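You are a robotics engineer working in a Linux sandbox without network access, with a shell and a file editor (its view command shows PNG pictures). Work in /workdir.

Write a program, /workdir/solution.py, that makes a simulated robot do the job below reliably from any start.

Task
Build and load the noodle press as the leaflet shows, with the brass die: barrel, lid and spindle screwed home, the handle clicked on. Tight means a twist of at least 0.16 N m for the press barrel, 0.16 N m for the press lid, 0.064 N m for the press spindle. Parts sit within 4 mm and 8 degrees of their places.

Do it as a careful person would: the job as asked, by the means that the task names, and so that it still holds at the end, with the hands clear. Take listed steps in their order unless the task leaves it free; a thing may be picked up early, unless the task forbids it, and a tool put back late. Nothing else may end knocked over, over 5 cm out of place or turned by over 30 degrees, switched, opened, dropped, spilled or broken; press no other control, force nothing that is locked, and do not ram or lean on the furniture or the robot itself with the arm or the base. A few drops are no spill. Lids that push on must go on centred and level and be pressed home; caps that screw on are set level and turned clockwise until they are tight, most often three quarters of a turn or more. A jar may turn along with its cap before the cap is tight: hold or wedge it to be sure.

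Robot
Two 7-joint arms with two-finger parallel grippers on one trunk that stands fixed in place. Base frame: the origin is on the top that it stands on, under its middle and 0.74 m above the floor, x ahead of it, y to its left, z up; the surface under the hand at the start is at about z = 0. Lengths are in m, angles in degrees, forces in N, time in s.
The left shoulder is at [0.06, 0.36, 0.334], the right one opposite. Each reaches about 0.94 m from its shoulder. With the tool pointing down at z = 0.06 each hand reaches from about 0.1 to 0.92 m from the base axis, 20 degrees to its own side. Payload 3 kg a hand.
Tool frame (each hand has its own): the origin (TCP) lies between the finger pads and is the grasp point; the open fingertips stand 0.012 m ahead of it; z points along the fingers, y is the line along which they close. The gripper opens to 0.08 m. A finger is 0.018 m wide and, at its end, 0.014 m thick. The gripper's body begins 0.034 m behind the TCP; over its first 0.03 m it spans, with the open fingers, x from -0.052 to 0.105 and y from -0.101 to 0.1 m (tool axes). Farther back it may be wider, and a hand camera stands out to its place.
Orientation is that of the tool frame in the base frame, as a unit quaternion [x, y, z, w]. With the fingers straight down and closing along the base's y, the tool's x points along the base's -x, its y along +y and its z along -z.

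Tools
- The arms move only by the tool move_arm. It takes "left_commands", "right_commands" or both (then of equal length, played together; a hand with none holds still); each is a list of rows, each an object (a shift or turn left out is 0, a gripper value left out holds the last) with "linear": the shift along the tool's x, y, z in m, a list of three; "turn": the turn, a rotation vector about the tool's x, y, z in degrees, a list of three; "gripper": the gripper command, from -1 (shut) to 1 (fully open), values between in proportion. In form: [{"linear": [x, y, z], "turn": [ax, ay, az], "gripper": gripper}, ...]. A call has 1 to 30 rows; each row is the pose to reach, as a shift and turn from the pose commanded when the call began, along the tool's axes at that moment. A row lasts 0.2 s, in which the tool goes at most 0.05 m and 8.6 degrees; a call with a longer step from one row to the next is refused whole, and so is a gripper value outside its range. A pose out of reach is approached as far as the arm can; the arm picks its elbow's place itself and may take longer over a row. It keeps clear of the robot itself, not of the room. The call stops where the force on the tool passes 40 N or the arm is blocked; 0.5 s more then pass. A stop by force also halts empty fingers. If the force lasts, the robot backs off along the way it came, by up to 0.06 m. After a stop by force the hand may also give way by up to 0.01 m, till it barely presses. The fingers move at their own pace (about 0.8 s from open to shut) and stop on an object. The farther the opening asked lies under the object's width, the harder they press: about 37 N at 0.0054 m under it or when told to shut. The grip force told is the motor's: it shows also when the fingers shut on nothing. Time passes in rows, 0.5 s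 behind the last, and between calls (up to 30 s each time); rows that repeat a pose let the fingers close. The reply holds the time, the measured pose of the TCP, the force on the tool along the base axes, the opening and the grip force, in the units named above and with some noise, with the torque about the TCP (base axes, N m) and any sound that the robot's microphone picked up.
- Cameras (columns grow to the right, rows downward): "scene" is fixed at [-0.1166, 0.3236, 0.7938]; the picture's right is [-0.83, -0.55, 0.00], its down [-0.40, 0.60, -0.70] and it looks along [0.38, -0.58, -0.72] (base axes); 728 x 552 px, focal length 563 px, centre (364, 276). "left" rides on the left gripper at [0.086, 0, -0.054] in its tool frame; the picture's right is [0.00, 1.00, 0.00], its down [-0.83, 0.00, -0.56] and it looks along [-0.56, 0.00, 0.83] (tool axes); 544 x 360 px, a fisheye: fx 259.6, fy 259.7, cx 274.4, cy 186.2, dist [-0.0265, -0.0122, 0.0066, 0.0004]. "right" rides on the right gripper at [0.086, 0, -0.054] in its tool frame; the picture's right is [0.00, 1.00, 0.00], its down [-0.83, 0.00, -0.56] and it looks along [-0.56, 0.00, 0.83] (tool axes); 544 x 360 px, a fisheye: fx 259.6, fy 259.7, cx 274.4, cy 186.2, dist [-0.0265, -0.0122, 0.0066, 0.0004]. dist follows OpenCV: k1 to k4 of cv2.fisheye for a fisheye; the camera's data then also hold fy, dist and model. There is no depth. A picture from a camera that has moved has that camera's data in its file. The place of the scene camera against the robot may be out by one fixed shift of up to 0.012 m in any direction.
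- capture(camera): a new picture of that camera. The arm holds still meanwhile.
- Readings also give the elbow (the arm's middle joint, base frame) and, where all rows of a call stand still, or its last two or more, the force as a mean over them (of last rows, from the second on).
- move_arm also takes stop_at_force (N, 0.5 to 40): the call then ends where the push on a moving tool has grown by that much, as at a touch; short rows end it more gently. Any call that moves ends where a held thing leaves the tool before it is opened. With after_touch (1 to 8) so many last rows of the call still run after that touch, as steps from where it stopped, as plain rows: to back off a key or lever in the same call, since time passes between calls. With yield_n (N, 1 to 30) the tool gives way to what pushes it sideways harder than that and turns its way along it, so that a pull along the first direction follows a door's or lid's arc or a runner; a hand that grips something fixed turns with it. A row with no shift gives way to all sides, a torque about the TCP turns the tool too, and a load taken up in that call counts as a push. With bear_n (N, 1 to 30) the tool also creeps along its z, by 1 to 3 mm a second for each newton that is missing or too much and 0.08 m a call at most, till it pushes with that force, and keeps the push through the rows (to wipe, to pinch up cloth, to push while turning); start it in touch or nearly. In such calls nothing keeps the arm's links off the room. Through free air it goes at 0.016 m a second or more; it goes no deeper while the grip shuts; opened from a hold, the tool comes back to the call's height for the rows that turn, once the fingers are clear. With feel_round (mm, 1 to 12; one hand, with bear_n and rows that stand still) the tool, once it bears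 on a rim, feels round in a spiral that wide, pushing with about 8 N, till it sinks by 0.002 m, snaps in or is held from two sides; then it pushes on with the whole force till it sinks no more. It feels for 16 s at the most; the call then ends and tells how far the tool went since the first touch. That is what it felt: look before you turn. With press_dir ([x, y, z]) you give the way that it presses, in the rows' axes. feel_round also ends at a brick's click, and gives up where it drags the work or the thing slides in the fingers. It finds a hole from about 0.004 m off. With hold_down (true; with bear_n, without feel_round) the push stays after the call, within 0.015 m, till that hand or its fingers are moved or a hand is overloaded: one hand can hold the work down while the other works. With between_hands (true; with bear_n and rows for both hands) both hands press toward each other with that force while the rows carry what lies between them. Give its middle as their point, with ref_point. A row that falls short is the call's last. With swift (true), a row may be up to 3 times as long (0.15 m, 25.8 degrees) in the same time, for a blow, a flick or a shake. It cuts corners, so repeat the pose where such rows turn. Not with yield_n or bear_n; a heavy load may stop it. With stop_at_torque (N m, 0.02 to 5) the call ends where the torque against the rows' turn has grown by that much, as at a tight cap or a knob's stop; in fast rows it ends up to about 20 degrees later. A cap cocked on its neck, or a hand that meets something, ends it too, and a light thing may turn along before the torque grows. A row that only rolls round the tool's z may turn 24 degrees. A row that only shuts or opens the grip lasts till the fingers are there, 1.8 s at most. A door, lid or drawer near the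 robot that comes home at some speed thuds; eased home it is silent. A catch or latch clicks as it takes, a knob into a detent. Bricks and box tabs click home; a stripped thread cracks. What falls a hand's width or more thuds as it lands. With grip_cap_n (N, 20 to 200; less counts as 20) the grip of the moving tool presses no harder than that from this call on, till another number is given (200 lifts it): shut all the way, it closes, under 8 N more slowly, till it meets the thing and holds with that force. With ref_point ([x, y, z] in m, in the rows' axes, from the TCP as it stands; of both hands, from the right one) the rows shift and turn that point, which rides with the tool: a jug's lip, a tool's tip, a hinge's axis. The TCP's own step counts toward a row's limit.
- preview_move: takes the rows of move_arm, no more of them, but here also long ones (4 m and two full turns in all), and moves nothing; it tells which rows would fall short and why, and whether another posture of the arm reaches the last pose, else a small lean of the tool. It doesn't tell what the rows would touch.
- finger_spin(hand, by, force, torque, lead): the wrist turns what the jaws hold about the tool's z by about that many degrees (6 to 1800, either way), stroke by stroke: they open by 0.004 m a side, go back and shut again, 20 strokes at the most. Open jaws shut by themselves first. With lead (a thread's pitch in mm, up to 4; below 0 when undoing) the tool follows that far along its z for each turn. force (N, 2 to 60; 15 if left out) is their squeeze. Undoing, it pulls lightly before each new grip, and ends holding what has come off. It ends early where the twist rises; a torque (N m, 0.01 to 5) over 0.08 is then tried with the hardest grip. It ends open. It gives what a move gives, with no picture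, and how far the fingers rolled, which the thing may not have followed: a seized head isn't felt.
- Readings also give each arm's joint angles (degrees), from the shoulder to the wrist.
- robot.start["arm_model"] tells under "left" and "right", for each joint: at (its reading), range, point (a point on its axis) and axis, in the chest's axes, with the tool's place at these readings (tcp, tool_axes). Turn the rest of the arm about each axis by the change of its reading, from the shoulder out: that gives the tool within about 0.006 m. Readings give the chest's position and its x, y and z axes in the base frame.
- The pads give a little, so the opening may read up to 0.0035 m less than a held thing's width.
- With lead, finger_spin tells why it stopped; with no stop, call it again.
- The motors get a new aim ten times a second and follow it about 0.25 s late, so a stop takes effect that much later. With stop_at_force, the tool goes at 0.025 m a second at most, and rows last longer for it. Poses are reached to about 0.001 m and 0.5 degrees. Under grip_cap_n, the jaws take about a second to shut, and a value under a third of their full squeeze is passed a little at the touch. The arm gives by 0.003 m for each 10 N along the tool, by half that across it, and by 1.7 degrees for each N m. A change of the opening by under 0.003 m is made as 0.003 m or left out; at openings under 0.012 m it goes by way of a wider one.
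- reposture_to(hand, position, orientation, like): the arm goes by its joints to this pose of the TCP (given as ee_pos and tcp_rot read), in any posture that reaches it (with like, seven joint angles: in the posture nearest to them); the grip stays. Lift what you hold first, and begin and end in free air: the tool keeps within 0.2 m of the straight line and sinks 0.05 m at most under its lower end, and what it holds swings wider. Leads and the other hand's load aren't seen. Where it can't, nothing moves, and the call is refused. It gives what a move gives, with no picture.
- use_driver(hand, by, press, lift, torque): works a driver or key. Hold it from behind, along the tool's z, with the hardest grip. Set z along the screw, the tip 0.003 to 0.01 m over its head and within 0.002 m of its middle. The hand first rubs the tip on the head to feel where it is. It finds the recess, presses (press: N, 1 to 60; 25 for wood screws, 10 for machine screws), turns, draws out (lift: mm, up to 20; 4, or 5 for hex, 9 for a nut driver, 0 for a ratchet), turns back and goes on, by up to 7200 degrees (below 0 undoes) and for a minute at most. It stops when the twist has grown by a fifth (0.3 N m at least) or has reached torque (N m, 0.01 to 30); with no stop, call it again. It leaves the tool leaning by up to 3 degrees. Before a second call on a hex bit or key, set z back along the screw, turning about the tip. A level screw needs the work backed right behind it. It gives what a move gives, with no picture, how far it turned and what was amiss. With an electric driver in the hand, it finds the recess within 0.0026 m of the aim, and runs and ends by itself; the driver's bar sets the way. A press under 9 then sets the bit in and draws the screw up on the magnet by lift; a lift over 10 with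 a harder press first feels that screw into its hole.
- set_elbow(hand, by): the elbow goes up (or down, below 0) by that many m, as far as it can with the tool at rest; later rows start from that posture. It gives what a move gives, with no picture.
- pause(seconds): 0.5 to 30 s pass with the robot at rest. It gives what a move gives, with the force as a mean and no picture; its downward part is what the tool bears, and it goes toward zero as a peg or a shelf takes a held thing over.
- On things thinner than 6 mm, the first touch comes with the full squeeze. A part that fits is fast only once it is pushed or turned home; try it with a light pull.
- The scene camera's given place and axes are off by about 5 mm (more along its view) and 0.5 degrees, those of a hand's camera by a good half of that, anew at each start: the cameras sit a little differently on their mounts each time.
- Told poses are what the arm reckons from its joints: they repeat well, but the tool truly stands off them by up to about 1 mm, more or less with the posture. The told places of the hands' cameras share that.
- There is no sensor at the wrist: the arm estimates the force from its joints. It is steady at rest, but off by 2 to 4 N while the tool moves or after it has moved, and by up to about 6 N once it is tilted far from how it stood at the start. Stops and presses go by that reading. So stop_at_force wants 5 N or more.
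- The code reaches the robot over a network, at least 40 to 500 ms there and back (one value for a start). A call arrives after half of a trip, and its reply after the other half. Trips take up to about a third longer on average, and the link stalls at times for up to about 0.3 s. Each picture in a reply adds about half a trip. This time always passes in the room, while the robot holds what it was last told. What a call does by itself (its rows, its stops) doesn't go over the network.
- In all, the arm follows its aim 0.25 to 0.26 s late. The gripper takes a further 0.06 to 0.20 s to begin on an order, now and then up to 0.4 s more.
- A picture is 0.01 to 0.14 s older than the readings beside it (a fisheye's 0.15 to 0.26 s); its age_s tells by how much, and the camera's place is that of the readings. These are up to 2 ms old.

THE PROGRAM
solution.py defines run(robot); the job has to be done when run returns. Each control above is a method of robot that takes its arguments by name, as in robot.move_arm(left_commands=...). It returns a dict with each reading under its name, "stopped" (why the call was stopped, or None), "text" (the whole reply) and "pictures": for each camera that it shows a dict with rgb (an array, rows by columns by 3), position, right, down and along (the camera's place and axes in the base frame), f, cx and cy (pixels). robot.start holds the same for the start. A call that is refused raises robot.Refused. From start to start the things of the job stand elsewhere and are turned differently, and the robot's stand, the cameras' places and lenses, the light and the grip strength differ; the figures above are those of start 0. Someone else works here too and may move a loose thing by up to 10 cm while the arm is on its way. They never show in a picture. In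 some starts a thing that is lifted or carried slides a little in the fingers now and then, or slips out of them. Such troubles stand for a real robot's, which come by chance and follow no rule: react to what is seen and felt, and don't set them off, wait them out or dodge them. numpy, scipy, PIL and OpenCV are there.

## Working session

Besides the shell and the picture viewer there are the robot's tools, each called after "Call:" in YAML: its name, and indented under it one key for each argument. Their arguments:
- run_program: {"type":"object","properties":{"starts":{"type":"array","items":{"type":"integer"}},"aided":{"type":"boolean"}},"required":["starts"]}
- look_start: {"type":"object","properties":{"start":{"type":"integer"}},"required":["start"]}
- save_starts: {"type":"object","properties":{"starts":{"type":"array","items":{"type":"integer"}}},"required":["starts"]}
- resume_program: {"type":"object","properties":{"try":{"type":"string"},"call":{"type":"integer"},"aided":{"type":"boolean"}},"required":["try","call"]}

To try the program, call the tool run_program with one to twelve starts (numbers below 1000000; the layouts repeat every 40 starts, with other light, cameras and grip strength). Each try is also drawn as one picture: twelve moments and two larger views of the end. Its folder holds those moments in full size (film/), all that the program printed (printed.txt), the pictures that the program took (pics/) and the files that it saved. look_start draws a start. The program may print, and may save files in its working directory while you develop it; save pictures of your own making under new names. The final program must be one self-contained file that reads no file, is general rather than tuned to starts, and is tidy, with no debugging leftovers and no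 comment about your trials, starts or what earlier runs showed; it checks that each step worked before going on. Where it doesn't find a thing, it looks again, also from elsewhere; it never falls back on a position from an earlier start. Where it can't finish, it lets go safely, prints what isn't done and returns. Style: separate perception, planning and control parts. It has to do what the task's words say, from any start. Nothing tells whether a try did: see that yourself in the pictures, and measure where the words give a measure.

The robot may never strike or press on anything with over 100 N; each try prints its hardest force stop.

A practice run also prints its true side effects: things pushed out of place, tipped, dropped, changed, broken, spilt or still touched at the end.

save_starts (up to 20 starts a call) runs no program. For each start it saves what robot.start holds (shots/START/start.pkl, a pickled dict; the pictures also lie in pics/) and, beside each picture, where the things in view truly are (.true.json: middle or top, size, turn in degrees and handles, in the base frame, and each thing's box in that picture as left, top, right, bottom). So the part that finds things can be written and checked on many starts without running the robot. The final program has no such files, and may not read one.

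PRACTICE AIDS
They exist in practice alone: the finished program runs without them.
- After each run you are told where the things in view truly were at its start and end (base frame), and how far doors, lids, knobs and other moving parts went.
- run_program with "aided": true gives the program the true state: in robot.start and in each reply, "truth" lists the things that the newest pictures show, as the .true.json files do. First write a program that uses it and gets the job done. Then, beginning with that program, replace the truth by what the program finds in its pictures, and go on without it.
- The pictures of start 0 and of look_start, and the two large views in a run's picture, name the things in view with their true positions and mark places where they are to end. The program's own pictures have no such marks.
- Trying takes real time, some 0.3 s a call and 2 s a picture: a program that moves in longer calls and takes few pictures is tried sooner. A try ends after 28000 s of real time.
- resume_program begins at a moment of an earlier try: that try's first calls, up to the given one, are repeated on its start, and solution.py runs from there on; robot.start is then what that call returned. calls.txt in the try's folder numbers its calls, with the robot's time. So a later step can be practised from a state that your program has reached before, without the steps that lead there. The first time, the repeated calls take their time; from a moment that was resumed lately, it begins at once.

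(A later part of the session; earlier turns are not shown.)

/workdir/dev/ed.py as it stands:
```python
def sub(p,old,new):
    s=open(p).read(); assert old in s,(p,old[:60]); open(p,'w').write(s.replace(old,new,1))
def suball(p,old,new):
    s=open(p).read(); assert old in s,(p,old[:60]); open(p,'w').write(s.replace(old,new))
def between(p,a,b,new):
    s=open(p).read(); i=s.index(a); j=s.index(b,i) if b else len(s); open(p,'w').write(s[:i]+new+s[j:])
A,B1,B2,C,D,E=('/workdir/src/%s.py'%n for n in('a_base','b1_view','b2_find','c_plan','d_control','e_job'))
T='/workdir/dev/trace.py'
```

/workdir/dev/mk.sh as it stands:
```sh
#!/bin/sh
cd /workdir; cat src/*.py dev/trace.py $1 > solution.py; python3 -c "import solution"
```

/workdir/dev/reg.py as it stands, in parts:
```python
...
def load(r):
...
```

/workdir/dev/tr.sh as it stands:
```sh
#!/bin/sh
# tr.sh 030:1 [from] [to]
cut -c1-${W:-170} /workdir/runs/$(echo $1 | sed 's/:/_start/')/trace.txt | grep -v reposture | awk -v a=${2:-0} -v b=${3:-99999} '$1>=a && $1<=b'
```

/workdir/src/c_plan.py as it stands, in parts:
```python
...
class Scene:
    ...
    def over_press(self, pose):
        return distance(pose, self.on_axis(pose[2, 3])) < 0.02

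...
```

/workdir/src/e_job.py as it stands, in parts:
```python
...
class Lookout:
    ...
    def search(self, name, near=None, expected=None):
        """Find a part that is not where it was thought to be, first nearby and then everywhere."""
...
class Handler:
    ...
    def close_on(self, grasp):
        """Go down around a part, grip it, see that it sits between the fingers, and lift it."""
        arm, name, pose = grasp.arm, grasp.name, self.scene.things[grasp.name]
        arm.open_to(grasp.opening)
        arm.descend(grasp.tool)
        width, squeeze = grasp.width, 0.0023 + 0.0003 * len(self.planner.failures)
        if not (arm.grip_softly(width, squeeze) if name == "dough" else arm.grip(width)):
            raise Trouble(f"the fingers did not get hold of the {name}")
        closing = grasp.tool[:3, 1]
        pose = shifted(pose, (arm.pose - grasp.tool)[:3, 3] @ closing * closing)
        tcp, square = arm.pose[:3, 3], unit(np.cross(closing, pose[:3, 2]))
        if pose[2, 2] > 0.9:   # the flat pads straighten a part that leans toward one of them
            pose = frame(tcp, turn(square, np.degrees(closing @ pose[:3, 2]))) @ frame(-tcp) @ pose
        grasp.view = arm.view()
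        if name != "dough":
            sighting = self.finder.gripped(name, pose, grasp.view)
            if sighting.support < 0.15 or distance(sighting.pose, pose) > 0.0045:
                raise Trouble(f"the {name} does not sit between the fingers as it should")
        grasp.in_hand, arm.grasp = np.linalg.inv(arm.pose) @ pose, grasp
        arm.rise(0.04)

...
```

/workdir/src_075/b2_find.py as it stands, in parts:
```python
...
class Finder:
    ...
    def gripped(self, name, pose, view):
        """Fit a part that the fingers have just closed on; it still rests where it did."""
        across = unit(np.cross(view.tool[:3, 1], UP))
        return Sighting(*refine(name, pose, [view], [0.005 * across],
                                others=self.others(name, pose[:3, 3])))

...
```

```bash
cd /workdir && W=190 dev/tr.sh 077:147 0 640; echo ...; grep -n -B6 -A12 "handle slipped" runs/077_start147/trace.txt | grep -v reposture | cut -c1-200
```

```text
 289.2 RECOVER barrel [0.311, -0.161, 0.193]
 300.8  on_press 1 0.49/1.00 moved [-0.2, 2.5, -5.6] 6.5 deg err [1.3, -2.7, -2.7] tilt 6/5 gap 0.0788 
 300.8  on_press 1 0.50/1.00 moved [-0.5, 2.7, 13.5] 6.3 deg err [1.4, -2.9, -2.7] tilt 6/5 gap 0.0788 
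 300.8 FIT barrel
 300.8  plan barrel left press lean 0->6 open 0.069 cost 1.5 cpu 1.2
 307.4  on_press 2 0.51/1.00 moved [0.0, -0.0, 0.8] 0.0 deg err [1.4, -2.9, -3.5] tilt 6/5 gap 0.0788 
 315.6  gripped 3 0.32/1.00 moved [-5.2, 0.0, 0.0] 0.0 deg err [0.1, -8.2, -3.8] tilt 5/4 gap 0.0505 
 315.6 TROUBLE the barrel does not sit between the fingers as it should
 315.6 RECOVER barrel [0.315, -0.171, 0.143]
 326.5  on_press 5 0.48/1.00 moved [0.9, 3.6, -5.4] 4.3 deg err [1.2, -3.0, -2.7] tilt 4/5 gap 0.0666 
 326.5  on_press 5 0.49/1.00 moved [0.7, 3.5, 13.3] 4.2 deg err [1.1, -2.9, -2.4] tilt 4/5 gap 0.0666 
 326.5  plan barrel left press lean 0->4 open 0.069 cost 1.5 cpu 1.1
 333.8  on_press 6 0.45/1.00 moved [-0.0, -0.0, 1.3] 0.0 deg err [1.1, -2.9, -3.7] tilt 4/5 gap 0.0666 
 346.3  gripped 7 0.25/1.00 moved [-5.8, -0.0, 0.0] 0.0 deg err [-1.9, -6.2, -2.5] tilt 1/5 gap 0.0519 
 346.3 TROUBLE the barrel does not sit between the fingers as it should
 346.3 RECOVER barrel [0.318, -0.165, 0.143]
 357.7  on_press 9 0.50/1.00 moved [0.3, 3.2, -5.0] 5.9 deg err [1.5, -2.3, -3.3] tilt 6/5 gap 0.0679 
 357.7  on_press 9 0.51/1.00 moved [0.2, 2.8, 13.0] 5.8 deg err [1.4, -1.9, -2.3] tilt 6/5 gap 0.0679 
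 357.7  plan barrel left press lean 0->6 open 0.069 cost 1.5 cpu 1.1
 363.4  on_press 10 0.47/1.00 moved [-0.0, 0.0, -0.7] 0.0 deg err [1.4, -1.9, -1.6] tilt 6/5 gap 0.0679 
 374.4  gripped 11 0.35/1.00 moved [-5.6, 0.0, -0.0] 0.0 deg err [3.3, -6.3, -2.3] tilt 5/5 gap 0.0507 
 374.4 TROUBLE the barrel does not sit between the fingers as it should
 374.4 RECOVER barrel [0.318, -0.168, 0.143]
 386.1  on_press 13 0.49/1.00 moved [0.6, 3.2, -5.2] 5.8 deg err [0.6, -2.0, -3.1] tilt 6/5 gap 0.0666 
 386.1  on_press 13 0.48/1.00 moved [0.4, 3.0, 13.6] 5.9 deg err [0.4, -1.9, -2.9] tilt 6/5 gap 0.0666 
 386.1  plan barrel left press lean 0->6 open 0.069 cost 1.6 cpu 1.0
 394.1  on_press 14 0.42/1.00 moved [0.0, -0.0, -0.1] 0.0 deg err [0.6, -2.0, -3.0] tilt 6/5 gap 0.0666 
 402.5  gripped 15 0.27/1.00 moved [-6.0, 0.0, 0.0] 0.0 deg err [-4.7, -4.3, -3.2] tilt 2/6 gap 0.0511 
 402.5 TROUBLE the barrel does not sit between the fingers as it should
 402.5 RECOVER barrel [0.318, -0.167, 0.143]
 415.3  on_press 17 0.51/0.99 moved [0.5, 3.9, -5.0] 6.0 deg err [1.5, -2.3, -3.2] tilt 6/6 gap 0.0666 
 415.3  on_press 17 0.51/1.00 moved [0.5, 3.9, 13.6] 6.0 deg err [1.5, -2.1, -2.8] tilt 6/6 gap 0.0666 
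 415.3  plan barrel left press lean 0->6 open 0.069 cost 1.6 cpu 1.1
 420.1  on_press 18 0.40/1.00 moved [0.0, 0.0, -2.0] 0.0 deg err [1.5, -2.1, -0.9] tilt 6/6 gap 0.0666 
 431.2  gripped 19 0.34/1.00 moved [-4.6, 0.0, 0.0] 0.0 deg err [5.6, -5.4, -2.8] tilt 6/5 gap 0.0508 
 431.2 TROUBLE the barrel does not sit between the fingers as it should
 431.2 RECOVER barrel [0.32, -0.168, 0.143]
 443.5  on_press 21 0.50/0.99 moved [0.8, 3.2, -5.4] 5.8 deg err [0.8, -2.7, -2.8] tilt 6/5 gap 0.0668 
 443.5  on_press 21 0.49/0.99 moved [0.3, 2.9, 13.2] 5.8 deg err [0.5, -2.8, -2.5] tilt 6/5 gap 0.0668 
 443.5  plan barrel left press lean 0->6 open 0.069 cost 1.6 cpu 0.9
 452.7  on_press 22 0.40/0.99 moved [-0.0, 0.0, 0.1] 0.0 deg err [0.8, -2.7, -3.0] tilt 6/5 gap 0.0668 
 461.3  gripped 23 0.31/1.00 moved [-2.5, 0.0, -0.0] 0.0 deg err [-0.8, -1.6, -2.9] tilt 5/5 gap 0.0505 
 467.8  slide 24 0.31 [0.1, 0.0, 0.5] 0.2 deg err [2.1, 1.6, -2.5] tilt 0/1 (before err [2.1, 1.6, -2.0] tilt 0/1)
 473.8   feel True to 0.1378 at [310.6, -161.5, 145.7] part z 0.0699 [-2.3, -3.1, -3.6]
 479.8  leaning 25 0.48 8.0 deg err [1.1, -1.1, -1.2] tilt 8/6
 479.8 TROUBLE the barrel stands askew on the stand
 479.8 RECOVER barrel [0.311, -0.161, 0.193]
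 490.5  on_press 27 0.51/1.00 moved [-3.1, -1.4, -6.0] 5.0 deg err [0.7, -2.2, -2.2] tilt 5/6 gap 0.0792 
 490.5  on_press 27 0.50/1.00 moved [-2.4, -1.5, 12.8] 5.5 deg err [0.7, -1.8, -2.0] tilt 5/6 gap 0.0792 
 490.5  plan barrel left press lean 0->5 open 0.069 cost 1.5 cpu 0.9
 496.7  on_press 28 0.44/0.99 moved [0.0, 0.0, -1.6] 0.0 deg err [0.7, -2.2, -0.6] tilt 5/6 gap 0.0792 
 504.8  gripped 29 0.36/1.00 moved [-5.4, 0.0, 0.0] 0.0 deg err [-2.2, -7.3, -2.2] tilt 5/5 gap 0.0510 
 504.8 TROUBLE the barrel does not sit between the fingers as it should
 504.8 RECOVER barrel [0.305, -0.169, 0.143]
 515.7  on_press 31 0.49/1.00 moved [-1.6, 1.9, -3.3] 1.5 deg err [1.2, -2.7, -2.7] tilt 2/0 gap 0.0671 
 515.7  on_press 31 0.50/1.00 moved [0.7, 0.6, 15.3] 1.9 deg err [0.9, -2.5, -2.3] tilt 2/0 gap 0.0671 
 521.0  leaning 32 0.54 1.0 deg err [0.6, -2.4, -0.9] tilt 1/0
 548.5    finger_spin   310.0
 549.9    elbow [9.0, 38.0, 58.0, 118.0, -45.0, 49.0, -142.0] -> [31.0, 25.0, 34.0, 121.0, -22.0, 40.0, -156.0]
 549.9   spin left False [310.2, -160.6, 138.1]
 577.0    finger_spin   310.0
 578.1    elbow [30.0, 26.0, 35.0, 121.0, -24.0, 40.0, -105.0] -> [38.0, 24.0, 26.0, 121.0, -17.0, 39.0, -110.0]
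 578.1   spin left False [310.5, -159.7, 134.8]
 609.6    finger_spin the twist at the wrist rose to the torque asked for  100.0
 610.5    elbow [45.0, 23.0, 19.0, 121.0, -12.0, 38.0, -46.0] -> [45.0, 23.0, 19.0, 121.0, -12.0, 38.0, -46.0]
 610.5   spin left True [310.6, -160.1, 134.3]
 613.5  on_press 33 0.46/1.00 moved [0.0, -0.0, -0.8] 0.0 deg err [0.6, -1.6, 0.8] tilt 0/0 gap 0.0682 
 613.5 FIT dough
 613.5  plan dough left press lean 0->0 open 0.058 cost 1.8 cpu 0.4
 619.0  see 34 saucer 0.13 True err [0.3, -2.0, -0.5] tilt 0/0
 619.0  see 34 dough 0.53 True err [0.3, -2.2, 0.0] tilt 0/0
 632.6   soft 0.037 1.8 True 0.0029
 639.3  slide 36 0.45 [-0.8, -0.0, 0.2] 1.1 deg err [0.4, -1.4, -0.3] tilt 1/1 (before err [0.5, -1.2, -0.1] tilt 0/1)
...
132-1010.5  on_press 53 0.46/0.79 moved [0.0, -0.0, -0.4] 0.9 deg err [0.6, -1.6, 0.4] tilt 0/0 yaw 31/-61.0 gap 0.0356 
133-1010.5 FIT handle
134-1010.5  plan handle right press lean 0->0 open 0.044 cost 1.5 cpu 0.1
135-1028.0  see 54 handle 0.67 True err [0.3, -1.5, -0.5] tilt 0/0 yaw 169/-11.0
136-1038.4  gripped 55 0.21/1.00 moved [-2.1, 0.0, -0.0] 0.0 deg err [2.4, -0.3, -0.5] tilt 0/0 yaw 169/-11.0 gap 0.0251 
137-1042.5    move_arm stopped in row 9 (right hand): the held thing left the tool; the commanded  thud 
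138:1045.6 TROUBLE the handle slipped out of the fingers
139-1045.6 RECOVER handle [0.488, -0.491, 0.271]
140-1063.2  see 57 handle 0.00 False err [-437.0, 797.0, -1.5] tilt 0/90 yaw 0/-6.0
141-1074.8  on_press 59 0.11/0.02 moved [-8.5, -0.9, 10.2] 10.8 deg err [-117.9, 636.0, 241.3] tilt 0/90 yaw 101/-6.0 gap 0.0160 
142-1074.8  on_press 59 0.14/0.02 moved [-6.9, -7.3, -10.0] 1.4 deg err [-118.2, 629.4, 275.5] tilt 0/90 yaw 91/-6.0 gap 0.0160 
143-1117.1  see 67 handle 0.00 False err [-441.0, 806.7, -1.0] tilt 180/90 yaw 1/-6.0
144-1162.1  see 75 handle 0.00 False err [-441.0, 806.7, -1.0] tilt 180/90 yaw 1/-6.0
145-1210.5  see 83 handle 0.00 False err [-441.0, 806.7, -1.0] tilt 180/90 yaw 1/-6.0
146-1210.5 TROUBLE the handle is not to be seen
147-1210.5 RECOVER handle [0.38, 0.5, 0.36]
148-1227.3  see 85 handle 0.00 False err [-437.0, 797.0, -1.5] tilt 0/90 yaw 0/-6.0
149-1237.3  on_press 87 0.10/0.03 moved [2.4, -5.7, 10.8] 20.9 deg err [-131.0, 639.6, 240.6] tilt 0/90 yaw 69/-6.0 gap 0.0517 
150-1237.3  on_press 87 0.10/0.03 moved [5.5, 3.0, -8.0] 10.0 deg err [-121.6, 639.6, 273.5] tilt 0/90 yaw 80/-6.0 gap 0.0517 
```

View /workdir/runs/077_start147/film.png

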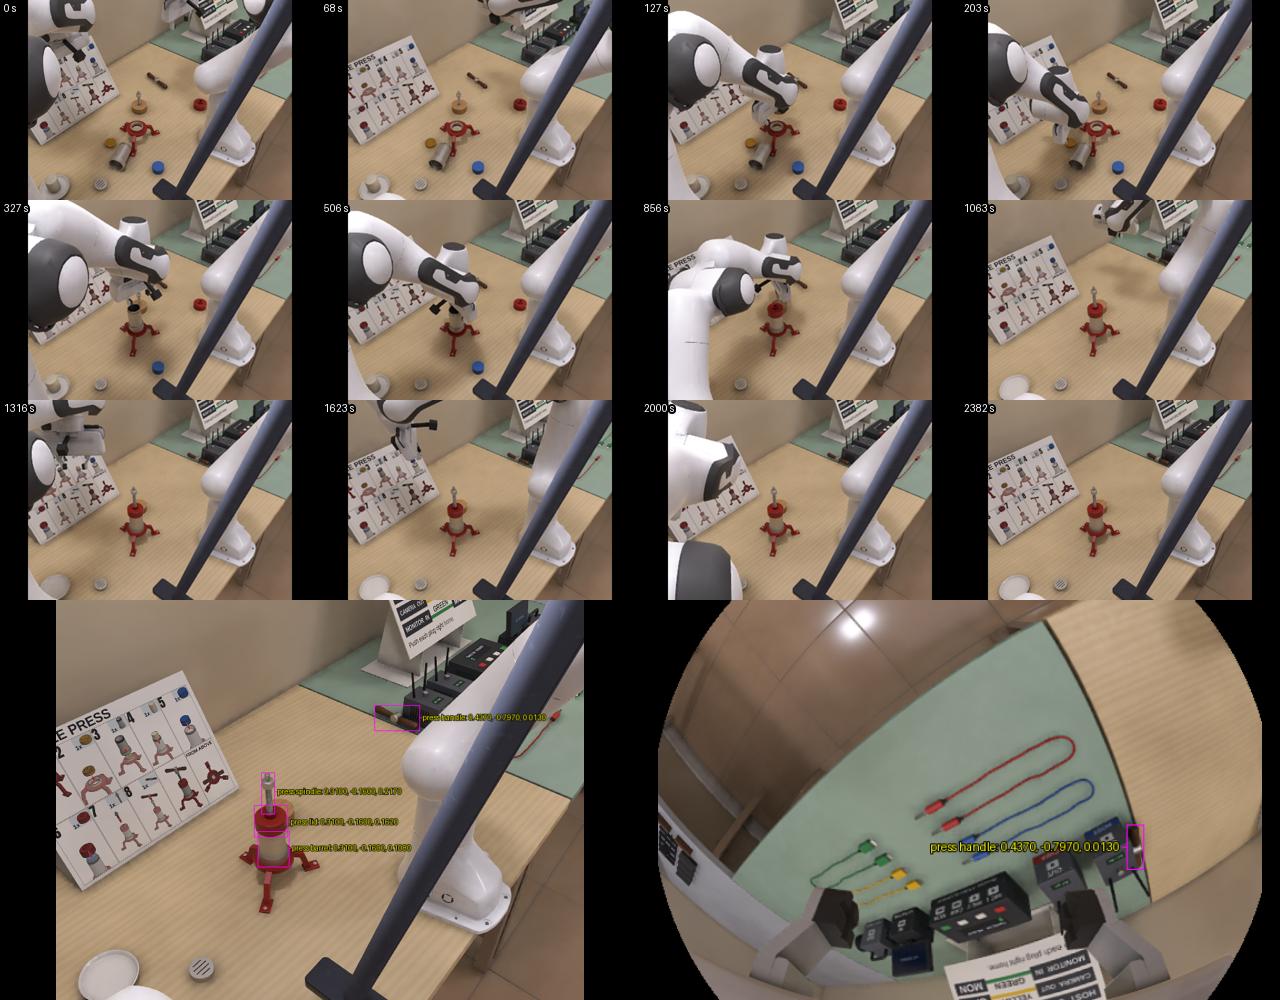

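```bash
cd /workdir && cat > /tmp/s.py <<'EOF'
import glob,re
rows=[]
for f in sorted(glob.glob('runs/0[5-7]*/trace.txt')):
    L=[l for l in open(f) if 'reposture' not in l]
    cur=None
    for i,l in enumerate(L):
        if ' FIT ' in l: cur=l.split()[-1]
        if cur=='barrel' and ' leaning ' in l:
            j=i-1; s=[]
            while j>0 and ' slide ' not in L[j] and i-j<8: s.append(L[j]); j-=1
            if ' slide ' not in L[j]: continue
            ez=re.search(r'err \[(.*?)\] tilt (\S+)',L[j]); zs=[re.search(r'part z (\S+)',x).group(1)+('r' if 'round' in x else '') for x in s[::-1] if 'part z' in x]
            lean=[re.search(r'lean (\S+)',x).group(1) for x in L[:i] if 'plan barrel' in x][-1]
            t=re.search(r'tilt (\d+)/(\d+)',l)
            e=[float(x) for x in ez.group(1).split(',')]
            rows.append((float(zs[-1].rstrip('r')) if zs else 0,f[5:-10],lean,zs,e,ez.group(2),t.group(0)))
print(len(rows))
import numpy as np
z=np.array([r[0] for r in rows]); tz=np.array([r[0]-r[4][2]/1000 for r in rows])
print(np.histogram(z,np.arange(0.062,0.0761,0.001))[0]); print(np.histogram(tz,np.arange(0.062,0.0761,0.001))[0])
for r in sorted(rows):
    if r[0]>0.0703 or int(r[6].split('/')[1])>2 or r[0]-r[4][2]/1000>0.0703 or len(r[3])>1: print(*r)
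EOF
python3 /tmp/s.py
```

```text
Traceback (most recent call last):
  File "/tmp/s.py", line 13, in <module>
    lean=[re.search(r'lean (\S+)',x).group(1) for x in L[:i] if 'plan barrel' in x][-1]
          ^^^^^^^^^^^^^^^^^^^^^^^^^^^^^^^^
AttributeError: 'NoneType' object has no attribute 'group'
```

```bash
cd /workdir && sed -i "s/if 'plan barrel' in x\]/if 'plan barrel' in x and ' lean ' in x]/" /tmp/s.py && python3 /tmp/s.py
```

```text
79
[ 0  0  0  1  7  5 18 22 10  9  3  4  0  0]
[ 0  0  0  0  0  6 45 13  3  4  7  1  0  0]
0.0683 072_start121 15->78 ['0.0683'] [0.6, -0.1, -3.0] 0/0 tilt 1/0
0.0685 050_start6 15->78 ['0.0685'] [0.3, -0.2, -2.5] 0/1 tilt 1/0
0.0695 070_start89 15->78 ['0.0695'] [0.3, 0.4, -1.9] 0/1 tilt 1/0
0.0698 075_start133 30->63 ['0.0698'] [0.6, -0.5, -3.7] 0/1 tilt 1/0
0.0699 077_start147 0->6 ['0.0699'] [2.1, 1.6, -2.5] 0/1 tilt 8/6
0.0701 076_start147 0->6 ['0.0701'] [-0.4, -3.7, -2.8] 1/1 tilt 1/0
0.0704 065_start85 30->63 ['0.0704'] [-0.6, 0.3, 2.2] 0/1 tilt 1/0
0.0704 076_start146 30->63 ['0.0743', '0.0704r'] [-1.3, 0.5, 1.4] 1/1 tilt 1/0
0.0705 065_start43 45->48 ['0.0742', '0.0705r'] [-0.0, 0.5, 1.6] 1/0 tilt 1/0
0.0705 070_start98 60->33 ['0.0705'] [0.0, 1.0, 1.3] 0/0 tilt 1/0
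0.0708 072_start130 30->63 ['0.0708'] [0.4, -0.3, 1.9] 0/1 tilt 1/0
0.071 070_start88 15->78 ['0.0710'] [-2.1, -1.2, 1.6] 0/4 tilt 1/0
0.0711 070_start91 45->48 ['0.0711'] [1.3, 0.6, 2.6] 0/1 tilt 1/0
0.0712 050_start45 30->63 ['0.0712'] [0.5, -0.1, 3.3] 0/0 tilt 1/0
0.0712 072_start125 30->63 ['0.0712'] [-0.1, 0.8, 3.5] 0/0 tilt 1/0
0.0713 076_start142 15->78 ['0.0713'] [-0.3, -0.3, 2.5] 0/0 tilt 1/0
0.0713 076_start150 30->63 ['0.0713'] [0.4, 0.3, 2.7] 0/0 tilt 0/0
0.0716 072_start129 30->63 ['0.0716'] [0.2, -0.6, 1.4] 0/0 tilt 1/0
0.0717 050_start8 15->78 ['0.0764', '0.0717r'] [-0.8, -0.0, 3.2] 0/3 tilt 0/0
0.0717 065_start6 15->78 ['0.0717'] [-0.7, 0.9, -0.8] 0/4 tilt 1/0
0.0717 075_start69 45->48 ['0.0717'] [-0.2, 0.7, -0.5] 1/0 tilt 1/0
0.0723 050_start48 15->78 ['0.0723'] [-1.1, -0.2, 2.7] 0/3 tilt 1/0
0.0726 075_start138 60->33 ['0.0726'] [1.0, -0.4, 3.0] 0/0 tilt 0/0
0.0728 056_start48 15->78 ['0.0728'] [-2.1, -1.7, 3.1] 0/3 tilt 1/0
0.0731 075_start140 15->78 ['0.0731'] [0.3, 0.2, 0.7] 0/0 tilt 1/0
0.0734 070_start97 45->48 ['0.0734'] [-0.2, -1.1, 0.8] 0/1 tilt 1/0
0.0737 076_start147 0->93 ['0.0737'] [-0.4, 0.6, 1.8] 0/0 tilt 7/5
0.074 071_start95 15->78 ['0.0740'] [0.1, 0.3, 1.7] 0/0 tilt 1/0
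```

```bash
cd /workdir && python3 - <<'EOF'
exec(open('/workdir/dev/ed.py').read())
sub(E,'''        if name != "dough":
            sighting = self.finder.gripped(name, pose, grasp.view)
''','''        if name != "dough" and not self.scene.over_press(pose):
            sighting = self.finder.gripped(name, pose, grasp.view)
''')
EOF
dev/mk.sh dev/x_resume.py
```

```text
(no output)
```

Call:
resume_program:
  try: "076_start147"
  call: 156
  aided: true

```text
start 147: the program ran to its end; ended at 903 s after 250 calls; force stops 0; side effects: none; picture: runs/078_start147/film.png
truly, at the start (base frame, m): brass vermicelli die middle [0.371, -0.069, 0.007], turned 167.0 degrees; rice dough roll middle [0.373, 0.189, 0.034], turned 114.0 degrees; press piston middle [0.149, -0.096, 0.012], turned 149.0 degrees; press barrel middle [0.283, -0.041, 0.027], turned -68.0 degrees; press lid middle [0.218, -0.48, 0.019], turned 58.0 degrees; press spindle middle [0.42, -0.292, 0.056], turned -84.0 degrees; press handle middle [0.488, -0.498, 0.012], turned -11.0 degrees; leaflet middle [0.666, -0.101, 0.133], turned -92.0 degrees; spindle block middle [0.42, -0.292, 0.015], turned 96.0 degrees; steel ribbon die middle [0.26, 0.08, 0.007], turned -90.0 degrees; dough saucer middle [0.373, 0.189, 0.007], turned 114.0 degrees
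truly, at the end (base frame, m): press barrel middle [0.31, -0.16, 0.108], turned 30.0 degrees; press lid middle [0.31, -0.16, 0.162], turned 163.0 degrees; press spindle middle [0.31, -0.16, 0.217], turned -1.0 degrees; press handle middle [0.31, -0.16, 0.264], turned 90.0 degrees
Trying again, as the handle slipped out of the fingers.
done
```

```bash
cd /workdir && cat > /tmp/s2.py <<'EOF'
import glob,re,pickle,numpy as np,os
full={'die':'brass','dough':'rice dough','piston':'piston','barrel':'barrel','lid':'press lid','spindle':'press spindle','handle':'press handle'}
out=[]
for f in sorted(glob.glob('runs/0[4-7]*/trace.txt')):
    L=open(f).read().split('\n'); d=os.path.dirname(f); log=None
    for i,l in enumerate(L):
        m=re.search(r'TROUBLE the (\w+) slipped',l)
        if not m: continue
        name=m.group(1); r=next((x for x in L[i:i+3] if 'RECOVER' in x),None)
        s=next((x for x in L[i:i+12] if re.search(r' see \d+ ',x)),None)
        if not r or not s or '[' not in r: continue
        if not os.path.exists(d+'/log.pkl'): continue
        log=log or pickle.load(open(d+'/log.pkl','rb'))
        k=int(re.search(r' see (\d+) ',s).group(1)); at=np.array(eval(r[r.index('['):]))
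        t=[t for e in log[k:k+12] for t in (e['truth'] or []) if full[name] in t['name']]
        if t: c=np.array(t[0]['centre']); out.append((name,np.linalg.norm((c-at)[:2]),at[2],c[0],c[1],d[5:]))
for n in full:
    o=[x for x in out if x[0]==n]; print(n,len(o),' '.join('%.0f@%.0f'%(100*x[1],100*x[2]) for x in sorted(o,key=lambda x:x[1])))
print([ (x[0],round(x[3],2),round(x[4],2),x[5]) for x in out if abs(x[4])>0.6 or x[3]>0.6 or x[3]<0.12])
EOF
python3 /tmp/s2.py; sed -n 560,660p src/c_plan.py
```

```text
die 14 0@6 0@6 0@6 0@14 0@6 0@6 1@12 1@13 2@12 4@12 4@12 4@14 7@12 9@20
dough 9 0@7 0@9 0@10 0@17 1@10 1@9 2@26 2@12 6@14
piston 11 0@6 0@6 0@6 1@15 1@21 2@6 3@6 3@14 3@12 7@11 35@12
barrel 13 1@7 1@7 1@7 1@7 3@7 3@11 3@16 5@16 10@12 12@15 12@13 14@20 23@15
lid 9 0@6 0@6 1@9 2@6 4@12 5@10 15@17 15@12 21@18
spindle 10 0@13 0@13 0@12 0@13 0@13 0@12 3@13 7@9 11@15 11@10
handle 33 0@12 0@6 0@27 0@6 0@11 0@6 0@17 0@6 1@11 1@17 2@14 3@6 4@6 4@13 4@10 5@32 6@27 6@17 6@6 6@11 7@14 7@15 8@17 8@16 8@24 9@14 10@15 10@16 10@15 18@14 19@31 27@30 31@27
[('spindle', np.float64(0.61), np.float64(0.27), '047_start45'), ('spindle', np.float64(0.09), np.float64(0.1), '047_start53'), ('lid', np.float64(0.05), np.float64(-0.15), '049_start53'), ('handle', np.float64(0.24), np.float64(-0.63), '056_start48'), ('handle', np.float64(0.25), np.float64(-0.65), '064_start48'), ('handle', np.float64(0.38), np.float64(-0.65), '065_start85'), ('barrel', np.float64(0.09), np.float64(-0.19), '070_start94'), ('barrel', np.float64(0.09), np.float64(-0.19), '070_start94'), ('barrel', np.float64(0.09), np.float64(-0.19), '070_start94'), ('lid', np.float64(0.11), np.float64(-0.21), '075_start69'), ('handle', np.float64(0.44), np.float64(-0.8), '077_start147')]
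        """Yields each arm's best way to give a part this shift, with its cost."""
        pose, way = self.scene.things[name], unit(shift)
        skin, points = apply(pose, surface_of(name)), hand_points(self.SHOVE_OPENING)
        top = np.append(middle_of(name, pose)[:2], skin[:, 2].max())
        swings, leans, _ = box_points(range(0, 360, 30), (0, 20, -20, 35, -35, 46, -50, 55), (0,)).T
        above = np.array([frame(top, hand_axes(heading(way) + swing, lean)) @ frame(-FINGERTIP * UP)
                          for swing, lean in zip(swings, leans)])
        fingers = apply(above, finger_points(self.SHOVE_OPENING))
        above[:, 2, 3] += top[2] - fingers[..., 2].min(axis=1)
        backward = (skin @ way).min() - (fingers @ way).max(axis=1) - 0.006
        behind = shifted(above, np.outer(backward, way) - 0.6 * top[2] * UP)
        askew = 0.7 * (swings % 180 > 0) + 0.8 * (swings % 90 > 0)
        in_the_way = clearance_from(cones_of(name, pose), apply(behind, points)) < 0.003
        rolls = 45 < tilt_of(pose) < 135 and abs(way @ pose[:3, 2]) < 0.95
        tools = np.concatenate([behind, above])
        doubts = np.concatenate([np.where(in_the_way, np.inf, askew), askew + (9 if rolls else 2)])
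        for arm in self.arms:
            costs = doubts + sum(self.rate(arm, shifted(tools, share * shift), points, (name,),
                                           lengthwise=True) for share in (0, 0.5, 1)) / 1.5
            best = np.argmin(costs)
            yield costs[best], Shove(arm, tools[best], shift, best >= len(behind))

    def shove(self, name):
        """How to get a hemmed-in part into the open, in a way that has not been tried here."""
        pose = self.scene.things[name]
        lengthwise = heading(pose[:3, 2 if tilt_of(pose) > 45 else 0])
        shifts = np.array([reach * level(lengthwise + swing)
                           for swing in range(0, 360, 30) for reach in (0.035, 0.065, 0.1)])
        shifts = shifts[self.sweeps(name, shifts)]
        attempts = [frame(pose[:3, 3], turn(UP, heading(shift))) for shift in shifts]
        outlooks = []
        for shift, attempt in zip(shifts, attempts):
            after = shifted(pose, shift)
            room = self.scene.clearance(apply(after, surface_of(name)), (name,))
            grasps = self.grasps(name, after, spares=(0.018,))
            outlooks.append((grasps[0].cost if grasps else 10) - 30 * min(room, 0.05)
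                            + 2 * self.doubt(attempt))
        best, least = None, np.inf
        for index in np.argsort(outlooks):
            if outlooks[index] + 2 < least:
                for cost, shove in self.shoves(name, shifts[index]):
                    if outlooks[index] + cost < least:
                        best, least = (shove, attempts[index]), outlooks[index] + cost
        if best is None:
            raise Trouble(f"the {name} can't be taken where it lies")
        self.failures.append(best[1])
        return best[0]

    def ascent(self, arm, pose, slants):
        """The postures on a straight way up from a pose, at each of HEIGHTS or as high as the arm
        gets.  The way slants out toward the open, by the first of `slants` that gets it up."""
        rises = np.maximum(self.HEIGHTS - pose[2, 3], 0)[:, None]
        outward = unit(np.append(self.OPEN * (1, arm.side) - pose[:2, 3], 0))
        best, highest = None, -np.inf
        for slant in slants:
            tools = shifted(np.tile(pose, (len(rises), 1, 1)), rises * (UP + slant * outward))
            joints, margin = arm.kinematics.solve(tools)
            room, _ = self.room(arm, tools, joints, *self.burden(arm))
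            free = np.cumprod((margin > 1) & (room > min(room[0] - 0.001, self.LEAST_ROOM))).sum()
            if free and tools[free - 1, 2, 3] > highest + 0.03:
                best = joints[np.minimum(np.arange(len(joints)), free - 1)]
                highest = tools[free - 1, 2, 3]
            if highest > 0.24:
                break
        return best

    def route(self, arm, goal, slants):
        """Up, across and down to `goal`, as low as is safe: the postures that begin and end the
        way across, or None if there is no free way."""
        firsts, lasts = self.ascent(arm, arm.aim, slants), self.ascent(arm, goal, slants)
        if lasts is None:
            return None
        if firsts is None or np.abs(firsts[0] - arm.joints)[[4, 6]].max() > 150:
            firsts = [arm.joints] * len(lasts)
        best, most = None, -np.inf
        for first, last in zip(firsts[::3], lasts[::3]):
            joints = np.linspace(first, last, 24)
            room = np.min([*self.room(arm, arm.kinematics.tools(joints), joints, *self.burden(arm)),
                           self.elbow_room(arm, joints)], axis=0)
            wanted = min(0.03, room[0] - 0.002, room[-1] - 0.002)
            score = min(room.min() - wanted, 0) + min(room.min() - 0.02, 0)
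            if score > most + 1e-4 and room.min() > min(room[0] - 0.001, self.LEAST_ROOM):
                best, most = (first, last), score
            if score == 0:
                break
        return best

    def staging(self, arm, pose):
        """A pose high up in the open, if possible near this one and turned like it."""
        places = np.linspace((*pose[:2, 3], 0.4), (*self.OPEN * (1, arm.side), 0.4), 5)
        tools = np.array([frame(place, axes)
                          for axes in (pose[:3, :3], hand_axes(0)) for place in places])
        costs = self.rate(arm, tools, *self.burden(arm), hover=0.0)
        return tools[np.argmin(costs + np.arange(len(tools)) / 5)]
```

```bash
cd /workdir && cat src/*.py > solution.py && python3 -c "import solution" && awk 'length>100' solution.py | head; grep -n -i "open(\|pickle\|truth\|debug\|start [0-9]\|trial\|import " solution.py; rm -rf src_078; cp -r src src_078; sed -n 1,135p src/a_base.py
```

```text
7:from copy import copy
8:from dataclasses import dataclass, replace
9:from functools import cache, cached_property
11:import cv2
12:import numpy as np
13:from scipy import ndimage
14:from scipy.optimize import least_squares
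15:from scipy.spatial.transform import Rotation
523:        trials = np.stack(np.meshgrid(*[ticks] * count), -1).reshape(-1, count)
527:        index = np.clip(np.rint(trials @ slopes.T * 2 / blur).astype(int) + 40, 0, 80)
529:        values = trials[np.argmax(scores * (1 - reluctance * np.linalg.norm(trials, axis=1)))]
"""Build and load the noodle press: die, barrel, dough, piston, lid, spindle, handle.

The file has five parts: geometry and shapes, perception (hand cameras only), planning,
control, and the job itself.  Lengths are in metres and angles in degrees.  A pose is a
4 x 4 matrix.  A part's pose has its origin in the middle of its underside and z along its axis.
"""
from copy import copy
from dataclasses import dataclass, replace
from functools import cache, cached_property

import cv2
import numpy as np
from scipy import ndimage
from scipy.optimize import least_squares
from scipy.spatial.transform import Rotation

# =============================================================================================
# Geometry and shapes
# =============================================================================================

X, Y, UP = np.eye(3)


def unit(v):
    return v / np.maximum(np.linalg.norm(v, axis=-1, keepdims=True), 1e-12)


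def turn(axis, degrees):
    return Rotation.from_rotvec(np.radians(degrees) * np.asarray(axis, float)).as_matrix()


def frame(position=(0, 0, 0), axes=None):
    pose = np.eye(4)
    pose[:3, 3] = position
    if axes is not None:
        pose[:3, :3] = axes
    return pose


def shifted(pose, offset):
    moved = np.array(pose)
    moved[..., :3, 3] += offset
    return moved


def apply(pose, points):
    """Points of a frame (or of each of a stack of frames) in the frame's parent."""
    return np.asarray(points) @ np.swapaxes(pose[..., :3, :3], -1, -2) + (
        pose[:3, 3] if pose.ndim == 2 else pose[..., None, :3, 3])


def heading(v):
    return np.degrees(np.arctan2(v[..., 1], v[..., 0]))


def level(degrees):
    """The horizontal unit vector with this heading."""
    return np.array([np.cos(np.radians(degrees)), np.sin(np.radians(degrees)), 0.0])


def wrap(degrees, period=360.0):
    return (degrees + period / 2) % period - period / 2


def tilt_of(pose):
    return float(np.degrees(np.arccos(np.clip(pose[2, 2], -1, 1))))


def angle_between(a, b):
    return float(np.degrees(Rotation.from_matrix(a[:3, :3].T @ b[:3, :3]).magnitude()))


def distance(a, b):
    return float(np.linalg.norm(a[:3, 3] - b[:3, 3]))


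def alike(a, b, metres, degrees):
    return distance(a, b) < metres and angle_between(a, b) < degrees


def hand_axes(yaw, lean=0.0):
    """Fingers down, camera looking toward `yaw`; `lean` swings the fingertips that way too."""
    return turn(UP, yaw) @ turn(Y, -lean) @ np.diag([-1.0, 1.0, -1.0])


@dataclass(frozen=True)
class Cone:
    """A solid of revolution between two points, with a radius at each."""
    start: tuple
    end: tuple
    start_radius: float
    end_radius: float

    def placed(self, pose):
        return Cone(tuple(apply(pose, self.start)), tuple(apply(pose, self.end)),
                    self.start_radius, self.end_radius)

    def padded(self, margin):
        axis = unit(np.subtract(self.end, self.start))
        return Cone(tuple(self.start - margin * axis), tuple(self.end + margin * axis),
                    self.start_radius + margin, self.end_radius + margin)

    def clearance(self, points):
        """Roughly the signed distance of points from the surface."""
        span = np.subtract(self.end, self.start)
        length = np.linalg.norm(span)
        offset = points - self.start
        along = offset @ (span / length)
        across = np.sqrt(np.maximum(np.einsum("...i,...i", offset, offset) - along ** 2, 0))
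        radius = np.interp(along, (0, length), (self.start_radius, self.end_radius))
        side, face = across - radius, np.abs(along - length / 2) - length / 2
        outside = np.hypot(np.maximum(side, 0), np.maximum(face, 0))
        return outside + np.minimum(np.maximum(side, face), 0)

    def cross_axes(self):
        axis = unit(np.subtract(self.end, self.start))
        first = unit(np.cross(axis, UP if abs(axis[2]) < 0.9 else X))
        return axis, first, np.cross(axis, first)

    def surface(self, rings=3, around=12):
        _, first, second = self.cross_axes()
        t = np.linspace(0, 1, rings)[:, None, None]
        phi = np.linspace(0, 2 * np.pi, around, endpoint=False)[None, :, None]
        middle = (1 - t) * np.array(self.start) + t * np.array(self.end)
        radius = (1 - t) * self.start_radius + t * self.end_radius
        return (middle + radius * (np.cos(phi) * first + np.sin(phi) * second)).reshape(-1, 3)


def bounds(points):
    points = points.reshape(-1, 3)
    return points.min(axis=0, initial=np.inf), points.max(axis=0, initial=-np.inf)


def clearance_from(cones, points):
    """For each group of points (the last but one axis), the room to the nearest cone."""
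```

```bash
cd /workdir && sed -i 's/\btrials\b/combos/g' src/b1_view.py && cat src/*.py > solution.py && python3 -c "import solution" && rm -rf src_078 && cp -r src src_078 && md5sum solution.py
```

```text
f7f0999ee83c1515bdae8805d68ec541  solution.py
```

Call:
run_program:
  starts: [32,33,34,35,36,37,38,39]

```text
start 32: the program ran to its end; ended at 869 s after 356 calls; force stops 0; side effects: none; picture: runs/079_start32/film.png
truly, at the start (base frame, m): brass vermicelli die middle [0.408, 0.222, 0.007], turned 20.0 degrees; rice dough roll middle [0.39, 0.431, 0.034], turned 94.0 degrees; press piston middle [0.194, 0.058, 0.012], turned -31.0 degrees; press barrel middle [0.221, 0.253, 0.027], turned -12.0 degrees; press lid middle [0.4, 0.098, 0.019], turned -159.0 degrees; press spindle middle [0.399, -0.014, 0.056], turned -62.0 degrees; press handle middle [0.221, -0.21, 0.012], turned 22.0 degrees; spindle block middle [0.399, -0.014, 0.015], turned 118.0 degrees; leaflet middle [0.676, 0.172, 0.133], turned -89.0 degrees; dough saucer middle [0.39, 0.431, 0.007], turned 94.0 degrees; steel ribbon die middle [0.26, 0.38, 0.007], turned -90.0 degrees
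truly, at the end (base frame, m): press barrel middle [0.31, 0.14, 0.108], turned -45.0 degrees; press lid middle [0.31, 0.14, 0.162], turned 155.0 degrees; press spindle middle [0.31, 0.14, 0.217], turned 103.0 degrees; press handle middle [0.31, 0.14, 0.264], turned 88.0 degrees
Trying again, as the spindle slipped out of the fingers.
The press is built and loaded.

start 33: the program ran to its end; ended at 892 s after 362 calls; force stops 0; side effects: none; picture: runs/079_start33/film.png
truly, at the start (base frame, m): brass vermicelli die middle [0.465, 0.077, 0.007], turned 81.0 degrees; rice dough roll middle [0.4, 0.285, 0.034], turned 81.0 degrees; press piston middle [0.24, 0.045, 0.012], turned 3.0 degrees; press barrel middle [0.245, -0.062, 0.027], turned 54.0 degrees; press lid middle [0.457, -0.222, 0.019], turned -169.0 degrees; press spindle middle [0.406, -0.12, 0.056], turned -59.0 degrees; press handle middle [0.256, -0.498, 0.012], turned 10.0 degrees; leaflet middle [0.636, -0.084, 0.133], turned -84.0 degrees; spindle block middle [0.406, -0.12, 0.015], turned 121.0 degrees; dough saucer middle [0.4, 0.285, 0.007], turned 81.0 degrees; steel ribbon die middle [0.26, 0.18, 0.007], turned -90.0 degrees
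truly, at the end (base frame, m): press barrel middle [0.31, -0.06, 0.108], turned 59.0 degrees; press lid middle [0.31, -0.06, 0.162], turned -154.0 degrees; press spindle middle [0.31, -0.06, 0.217], turned 134.0 degrees; press handle middle [0.31, -0.06, 0.264], turned 90.0 degrees
Trying again, as the die slipped out of the fingers.
The press is built and loaded.

start 34: the program ran to its end; ended at 881 s after 341 calls; force stops 0; side effects: none; picture: runs/079_start34/film.png
truly, at the start (base frame, m): brass vermicelli die middle [0.129, 0.0, 0.007], turned -9.0 degrees; rice dough roll middle [0.426, 0.37, 0.034], turned 96.0 degrees; press piston middle [0.47, 0.148, 0.012], turned -106.0 degrees; press barrel middle [0.431, 0.244, 0.027], turned -159.0 degrees; press lid middle [0.221, -0.131, 0.019], turned -12.0 degrees; press spindle middle [0.42, -0.007, 0.056], turned -74.0 degrees; press handle middle [0.414, -0.153, 0.012], turned -152.0 degrees; leaflet middle [0.637, 0.145, 0.133], turned -97.0 degrees; dough saucer middle [0.426, 0.37, 0.007], turned 96.0 degrees; spindle block middle [0.42, -0.007, 0.015], turned 106.0 degrees
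truly, at the end (base frame, m): press piston middle [0.31, 0.14, 0.153], turned 2.0 degrees; press barrel middle [0.31, 0.14, 0.108], turned -15.0 degrees; press lid middle [0.31, 0.14, 0.162], turned 17.0 degrees; press spindle middle [0.31, 0.14, 0.217], turned 45.0 degrees; press handle middle [0.31, 0.14, 0.264], turned -90.0 degrees
Trying again, as the die slipped out of the fingers.
The press is built and loaded.

start 35: the program ran to its end; ended at 894 s after 335 calls; force stops 0; side effects: none; picture: runs/079_start35/film.png
truly, at the start (base frame, m): brass vermicelli die middle [0.172, 0.069, 0.007], turned -179.0 degrees; rice dough roll middle [0.403, 0.146, 0.034], turned 110.0 degrees; press piston middle [0.325, -0.238, 0.012], turned -41.0 degrees; press barrel middle [0.185, -0.12, 0.027], turned 116.0 degrees; press lid middle [0.445, -0.239, 0.019], turned 142.0 degrees; press spindle middle [0.401, -0.343, 0.056], turned -68.0 degrees; press handle middle [0.348, -0.484, 0.012], turned 126.0 degrees; leaflet middle [0.618, -0.085, 0.133], turned -93.0 degrees; spindle block middle [0.401, -0.343, 0.015], turned 112.0 degrees
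truly, at the end (base frame, m): press barrel middle [0.31, -0.16, 0.108], turned -30.0 degrees; press lid middle [0.31, -0.16, 0.162], turned 9.0 degrees; press spindle middle [0.31, -0.16, 0.217], turned -3.0 degrees; press handle middle [0.31, -0.16, 0.264], turned -90.0 degrees
The press is built and loaded.

start 36: the program ran to its end; ended at 939 s after 413 calls; force stops 0; side effects: none; picture: runs/079_start36/film.png
truly, at the start (base frame, m): brass vermicelli die middle [0.345, 0.291, 0.007], turned 154.0 degrees; rice dough roll middle [0.337, 0.429, 0.034], turned 107.0 degrees; press piston middle [0.133, -0.046, 0.012], turned -27.0 degrees; press barrel middle [0.416, 0.062, 0.027], turned -95.0 degrees; press lid middle [0.436, -0.103, 0.019], turned 18.0 degrees; press spindle middle [0.332, -0.097, 0.056], turned -86.0 degrees; press handle middle [0.331, -0.283, 0.012], turned -157.0 degrees; leaflet middle [0.599, 0.055, 0.133], turned -93.0 degrees; spindle block middle [0.332, -0.097, 0.015], turned 94.0 degrees
truly, at the end (base frame, m): press barrel middle [0.26, 0.09, 0.108], turned 95.0 degrees; press lid middle [0.26, 0.09, 0.162], turned 94.0 degrees; press spindle middle [0.26, 0.09, 0.217], turned -15.0 degrees; press handle middle [0.26, 0.09, 0.264], turned -90.0 degrees
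Trying again, as the barrel slipped out of the fingers.
Trying again, as the lid slipped out of the fingers.
The press is built and loaded.

start 37: the program ran to its end; ended at 777 s after 325 calls; force stops 0; side effects: none; picture: runs/079_start37/film.png
truly, at the start (base frame, m): brass vermicelli die middle [0.225, 0.072, 0.007], turned -167.0 degrees; rice dough roll middle [0.367, 0.36, 0.034], turned 84.0 degrees; press piston middle [0.437, -0.238, 0.012], turned 107.0 degrees; press barrel middle [0.367, 0.235, 0.027], turned 130.0 degrees; press lid middle [0.26, -0.159, 0.019], turned -2.0 degrees; press spindle middle [0.384, -0.018, 0.056], turned -62.0 degrees; press handle middle [0.443, 0.092, 0.012], turned 157.0 degrees; leaflet middle [0.665, 0.082, 0.133], turned -90.0 degrees; dough saucer middle [0.367, 0.36, 0.007], turned 84.0 degrees; spindle block middle [0.384, -0.018, 0.015], turned 118.0 degrees
truly, at the end (base frame, m): press piston middle [0.31, 0.14, 0.153], turned 152.0 degrees; press barrel middle [0.31, 0.14, 0.108], turned -45.0 degrees; press lid middle [0.31, 0.14, 0.162], turned 25.0 degrees; press spindle middle [0.31, 0.14, 0.217], turned 45.0 degrees; press handle middle [0.31, 0.14, 0.264], turned -90.0 degrees
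The press is built and loaded.

start 38: the program ran to its end; ended at 759 s after 313 calls; force stops 0; side effects: none; picture: runs/079_start38/film.png
truly, at the start (base frame, m): brass vermicelli die middle [0.379, 0.108, 0.007], turned 129.0 degrees; rice dough roll middle [0.415, 0.276, 0.034], turned 108.0 degrees; press piston middle [0.274, -0.168, 0.012], turned 76.0 degrees; press barrel middle [0.192, 0.079, 0.027], turned -50.0 degrees; press lid middle [0.079, -0.109, 0.019], turned 132.0 degrees; press spindle middle [0.44, 0.009, 0.056], turned -74.0 degrees; press handle middle [0.446, -0.156, 0.012], turned -69.0 degrees; leaflet middle [0.652, 0.161, 0.133], turned -91.0 degrees; spindle block middle [0.44, 0.009, 0.015], turned 106.0 degrees; dough saucer middle [0.415, 0.276, 0.007], turned 108.0 degrees
truly, at the end (base frame, m): press barrel middle [0.31, 0.04, 0.108], turned 60.0 degrees; press lid middle [0.31, 0.04, 0.162], turned -108.0 degrees; press spindle middle [0.31, 0.04, 0.217], turned -31.0 degrees; press handle middle [0.31, 0.04, 0.264], turned -90.0 degrees
The press is built and loaded.

start 39: the program ran to its end; ended at 1024 s after 409 calls; force stops 0; side effects: none; picture: runs/079_start39/film.png
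truly, at the start (base frame, m): brass vermicelli die middle [0.393, 0.216, 0.007], turned -84.0 degrees; rice dough roll middle [0.392, 0.432, 0.034], turned 68.0 degrees; press piston middle [0.393, 0.064, 0.012], turned -9.0 degrees; press barrel middle [0.47, 0.308, 0.027], turned -179.0 degrees; press lid middle [0.18, -0.043, 0.019], turned 113.0 degrees; press spindle middle [0.383, -0.043, 0.056], turned -83.0 degrees; press handle middle [0.502, -0.252, 0.012], turned -102.0 degrees; leaflet middle [0.659, 0.196, 0.133], turned -92.0 degrees; spindle block middle [0.383, -0.042, 0.015], turned 97.0 degrees; dough saucer middle [0.392, 0.432, 0.007], turned 68.0 degrees
truly, at the end (base frame, m): brass vermicelli die middle [0.313, 0.152, 0.007], turned -88.0 degrees; rice dough roll middle [0.392, 0.432, 0.034], turned 68.0 degrees; press piston middle [0.393, 0.064, 0.012], turned -9.0 degrees; press barrel middle [0.47, 0.308, 0.027], turned -179.0 degrees; press lid middle [0.18, -0.043, 0.019], turned 113.0 degrees; press spindle middle [0.383, -0.043, 0.056], turned -83.0 degrees; press handle middle [0.502, -0.252, 0.012], turned -102.0 degrees
Trying again, as the fingers did not get hold of the die.
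Trying again, as the die is not to be seen.
Trying again, as the die keeps turning up elsewhere.
Trying again, as the die can't be taken where it lies.
Trying again, as the die can't be taken where it lies.
Trying again, as the die can't be taken where it lies.
Trying again, as the die can't be taken where it lies.
Trying again, as the die can't be taken where it lies.
Trying again, as the die can't be taken where it lies.
Stopped, as the die could not be fitted.
Not fitted: die, barrel, dough, piston, lid, spindle, handle.
```

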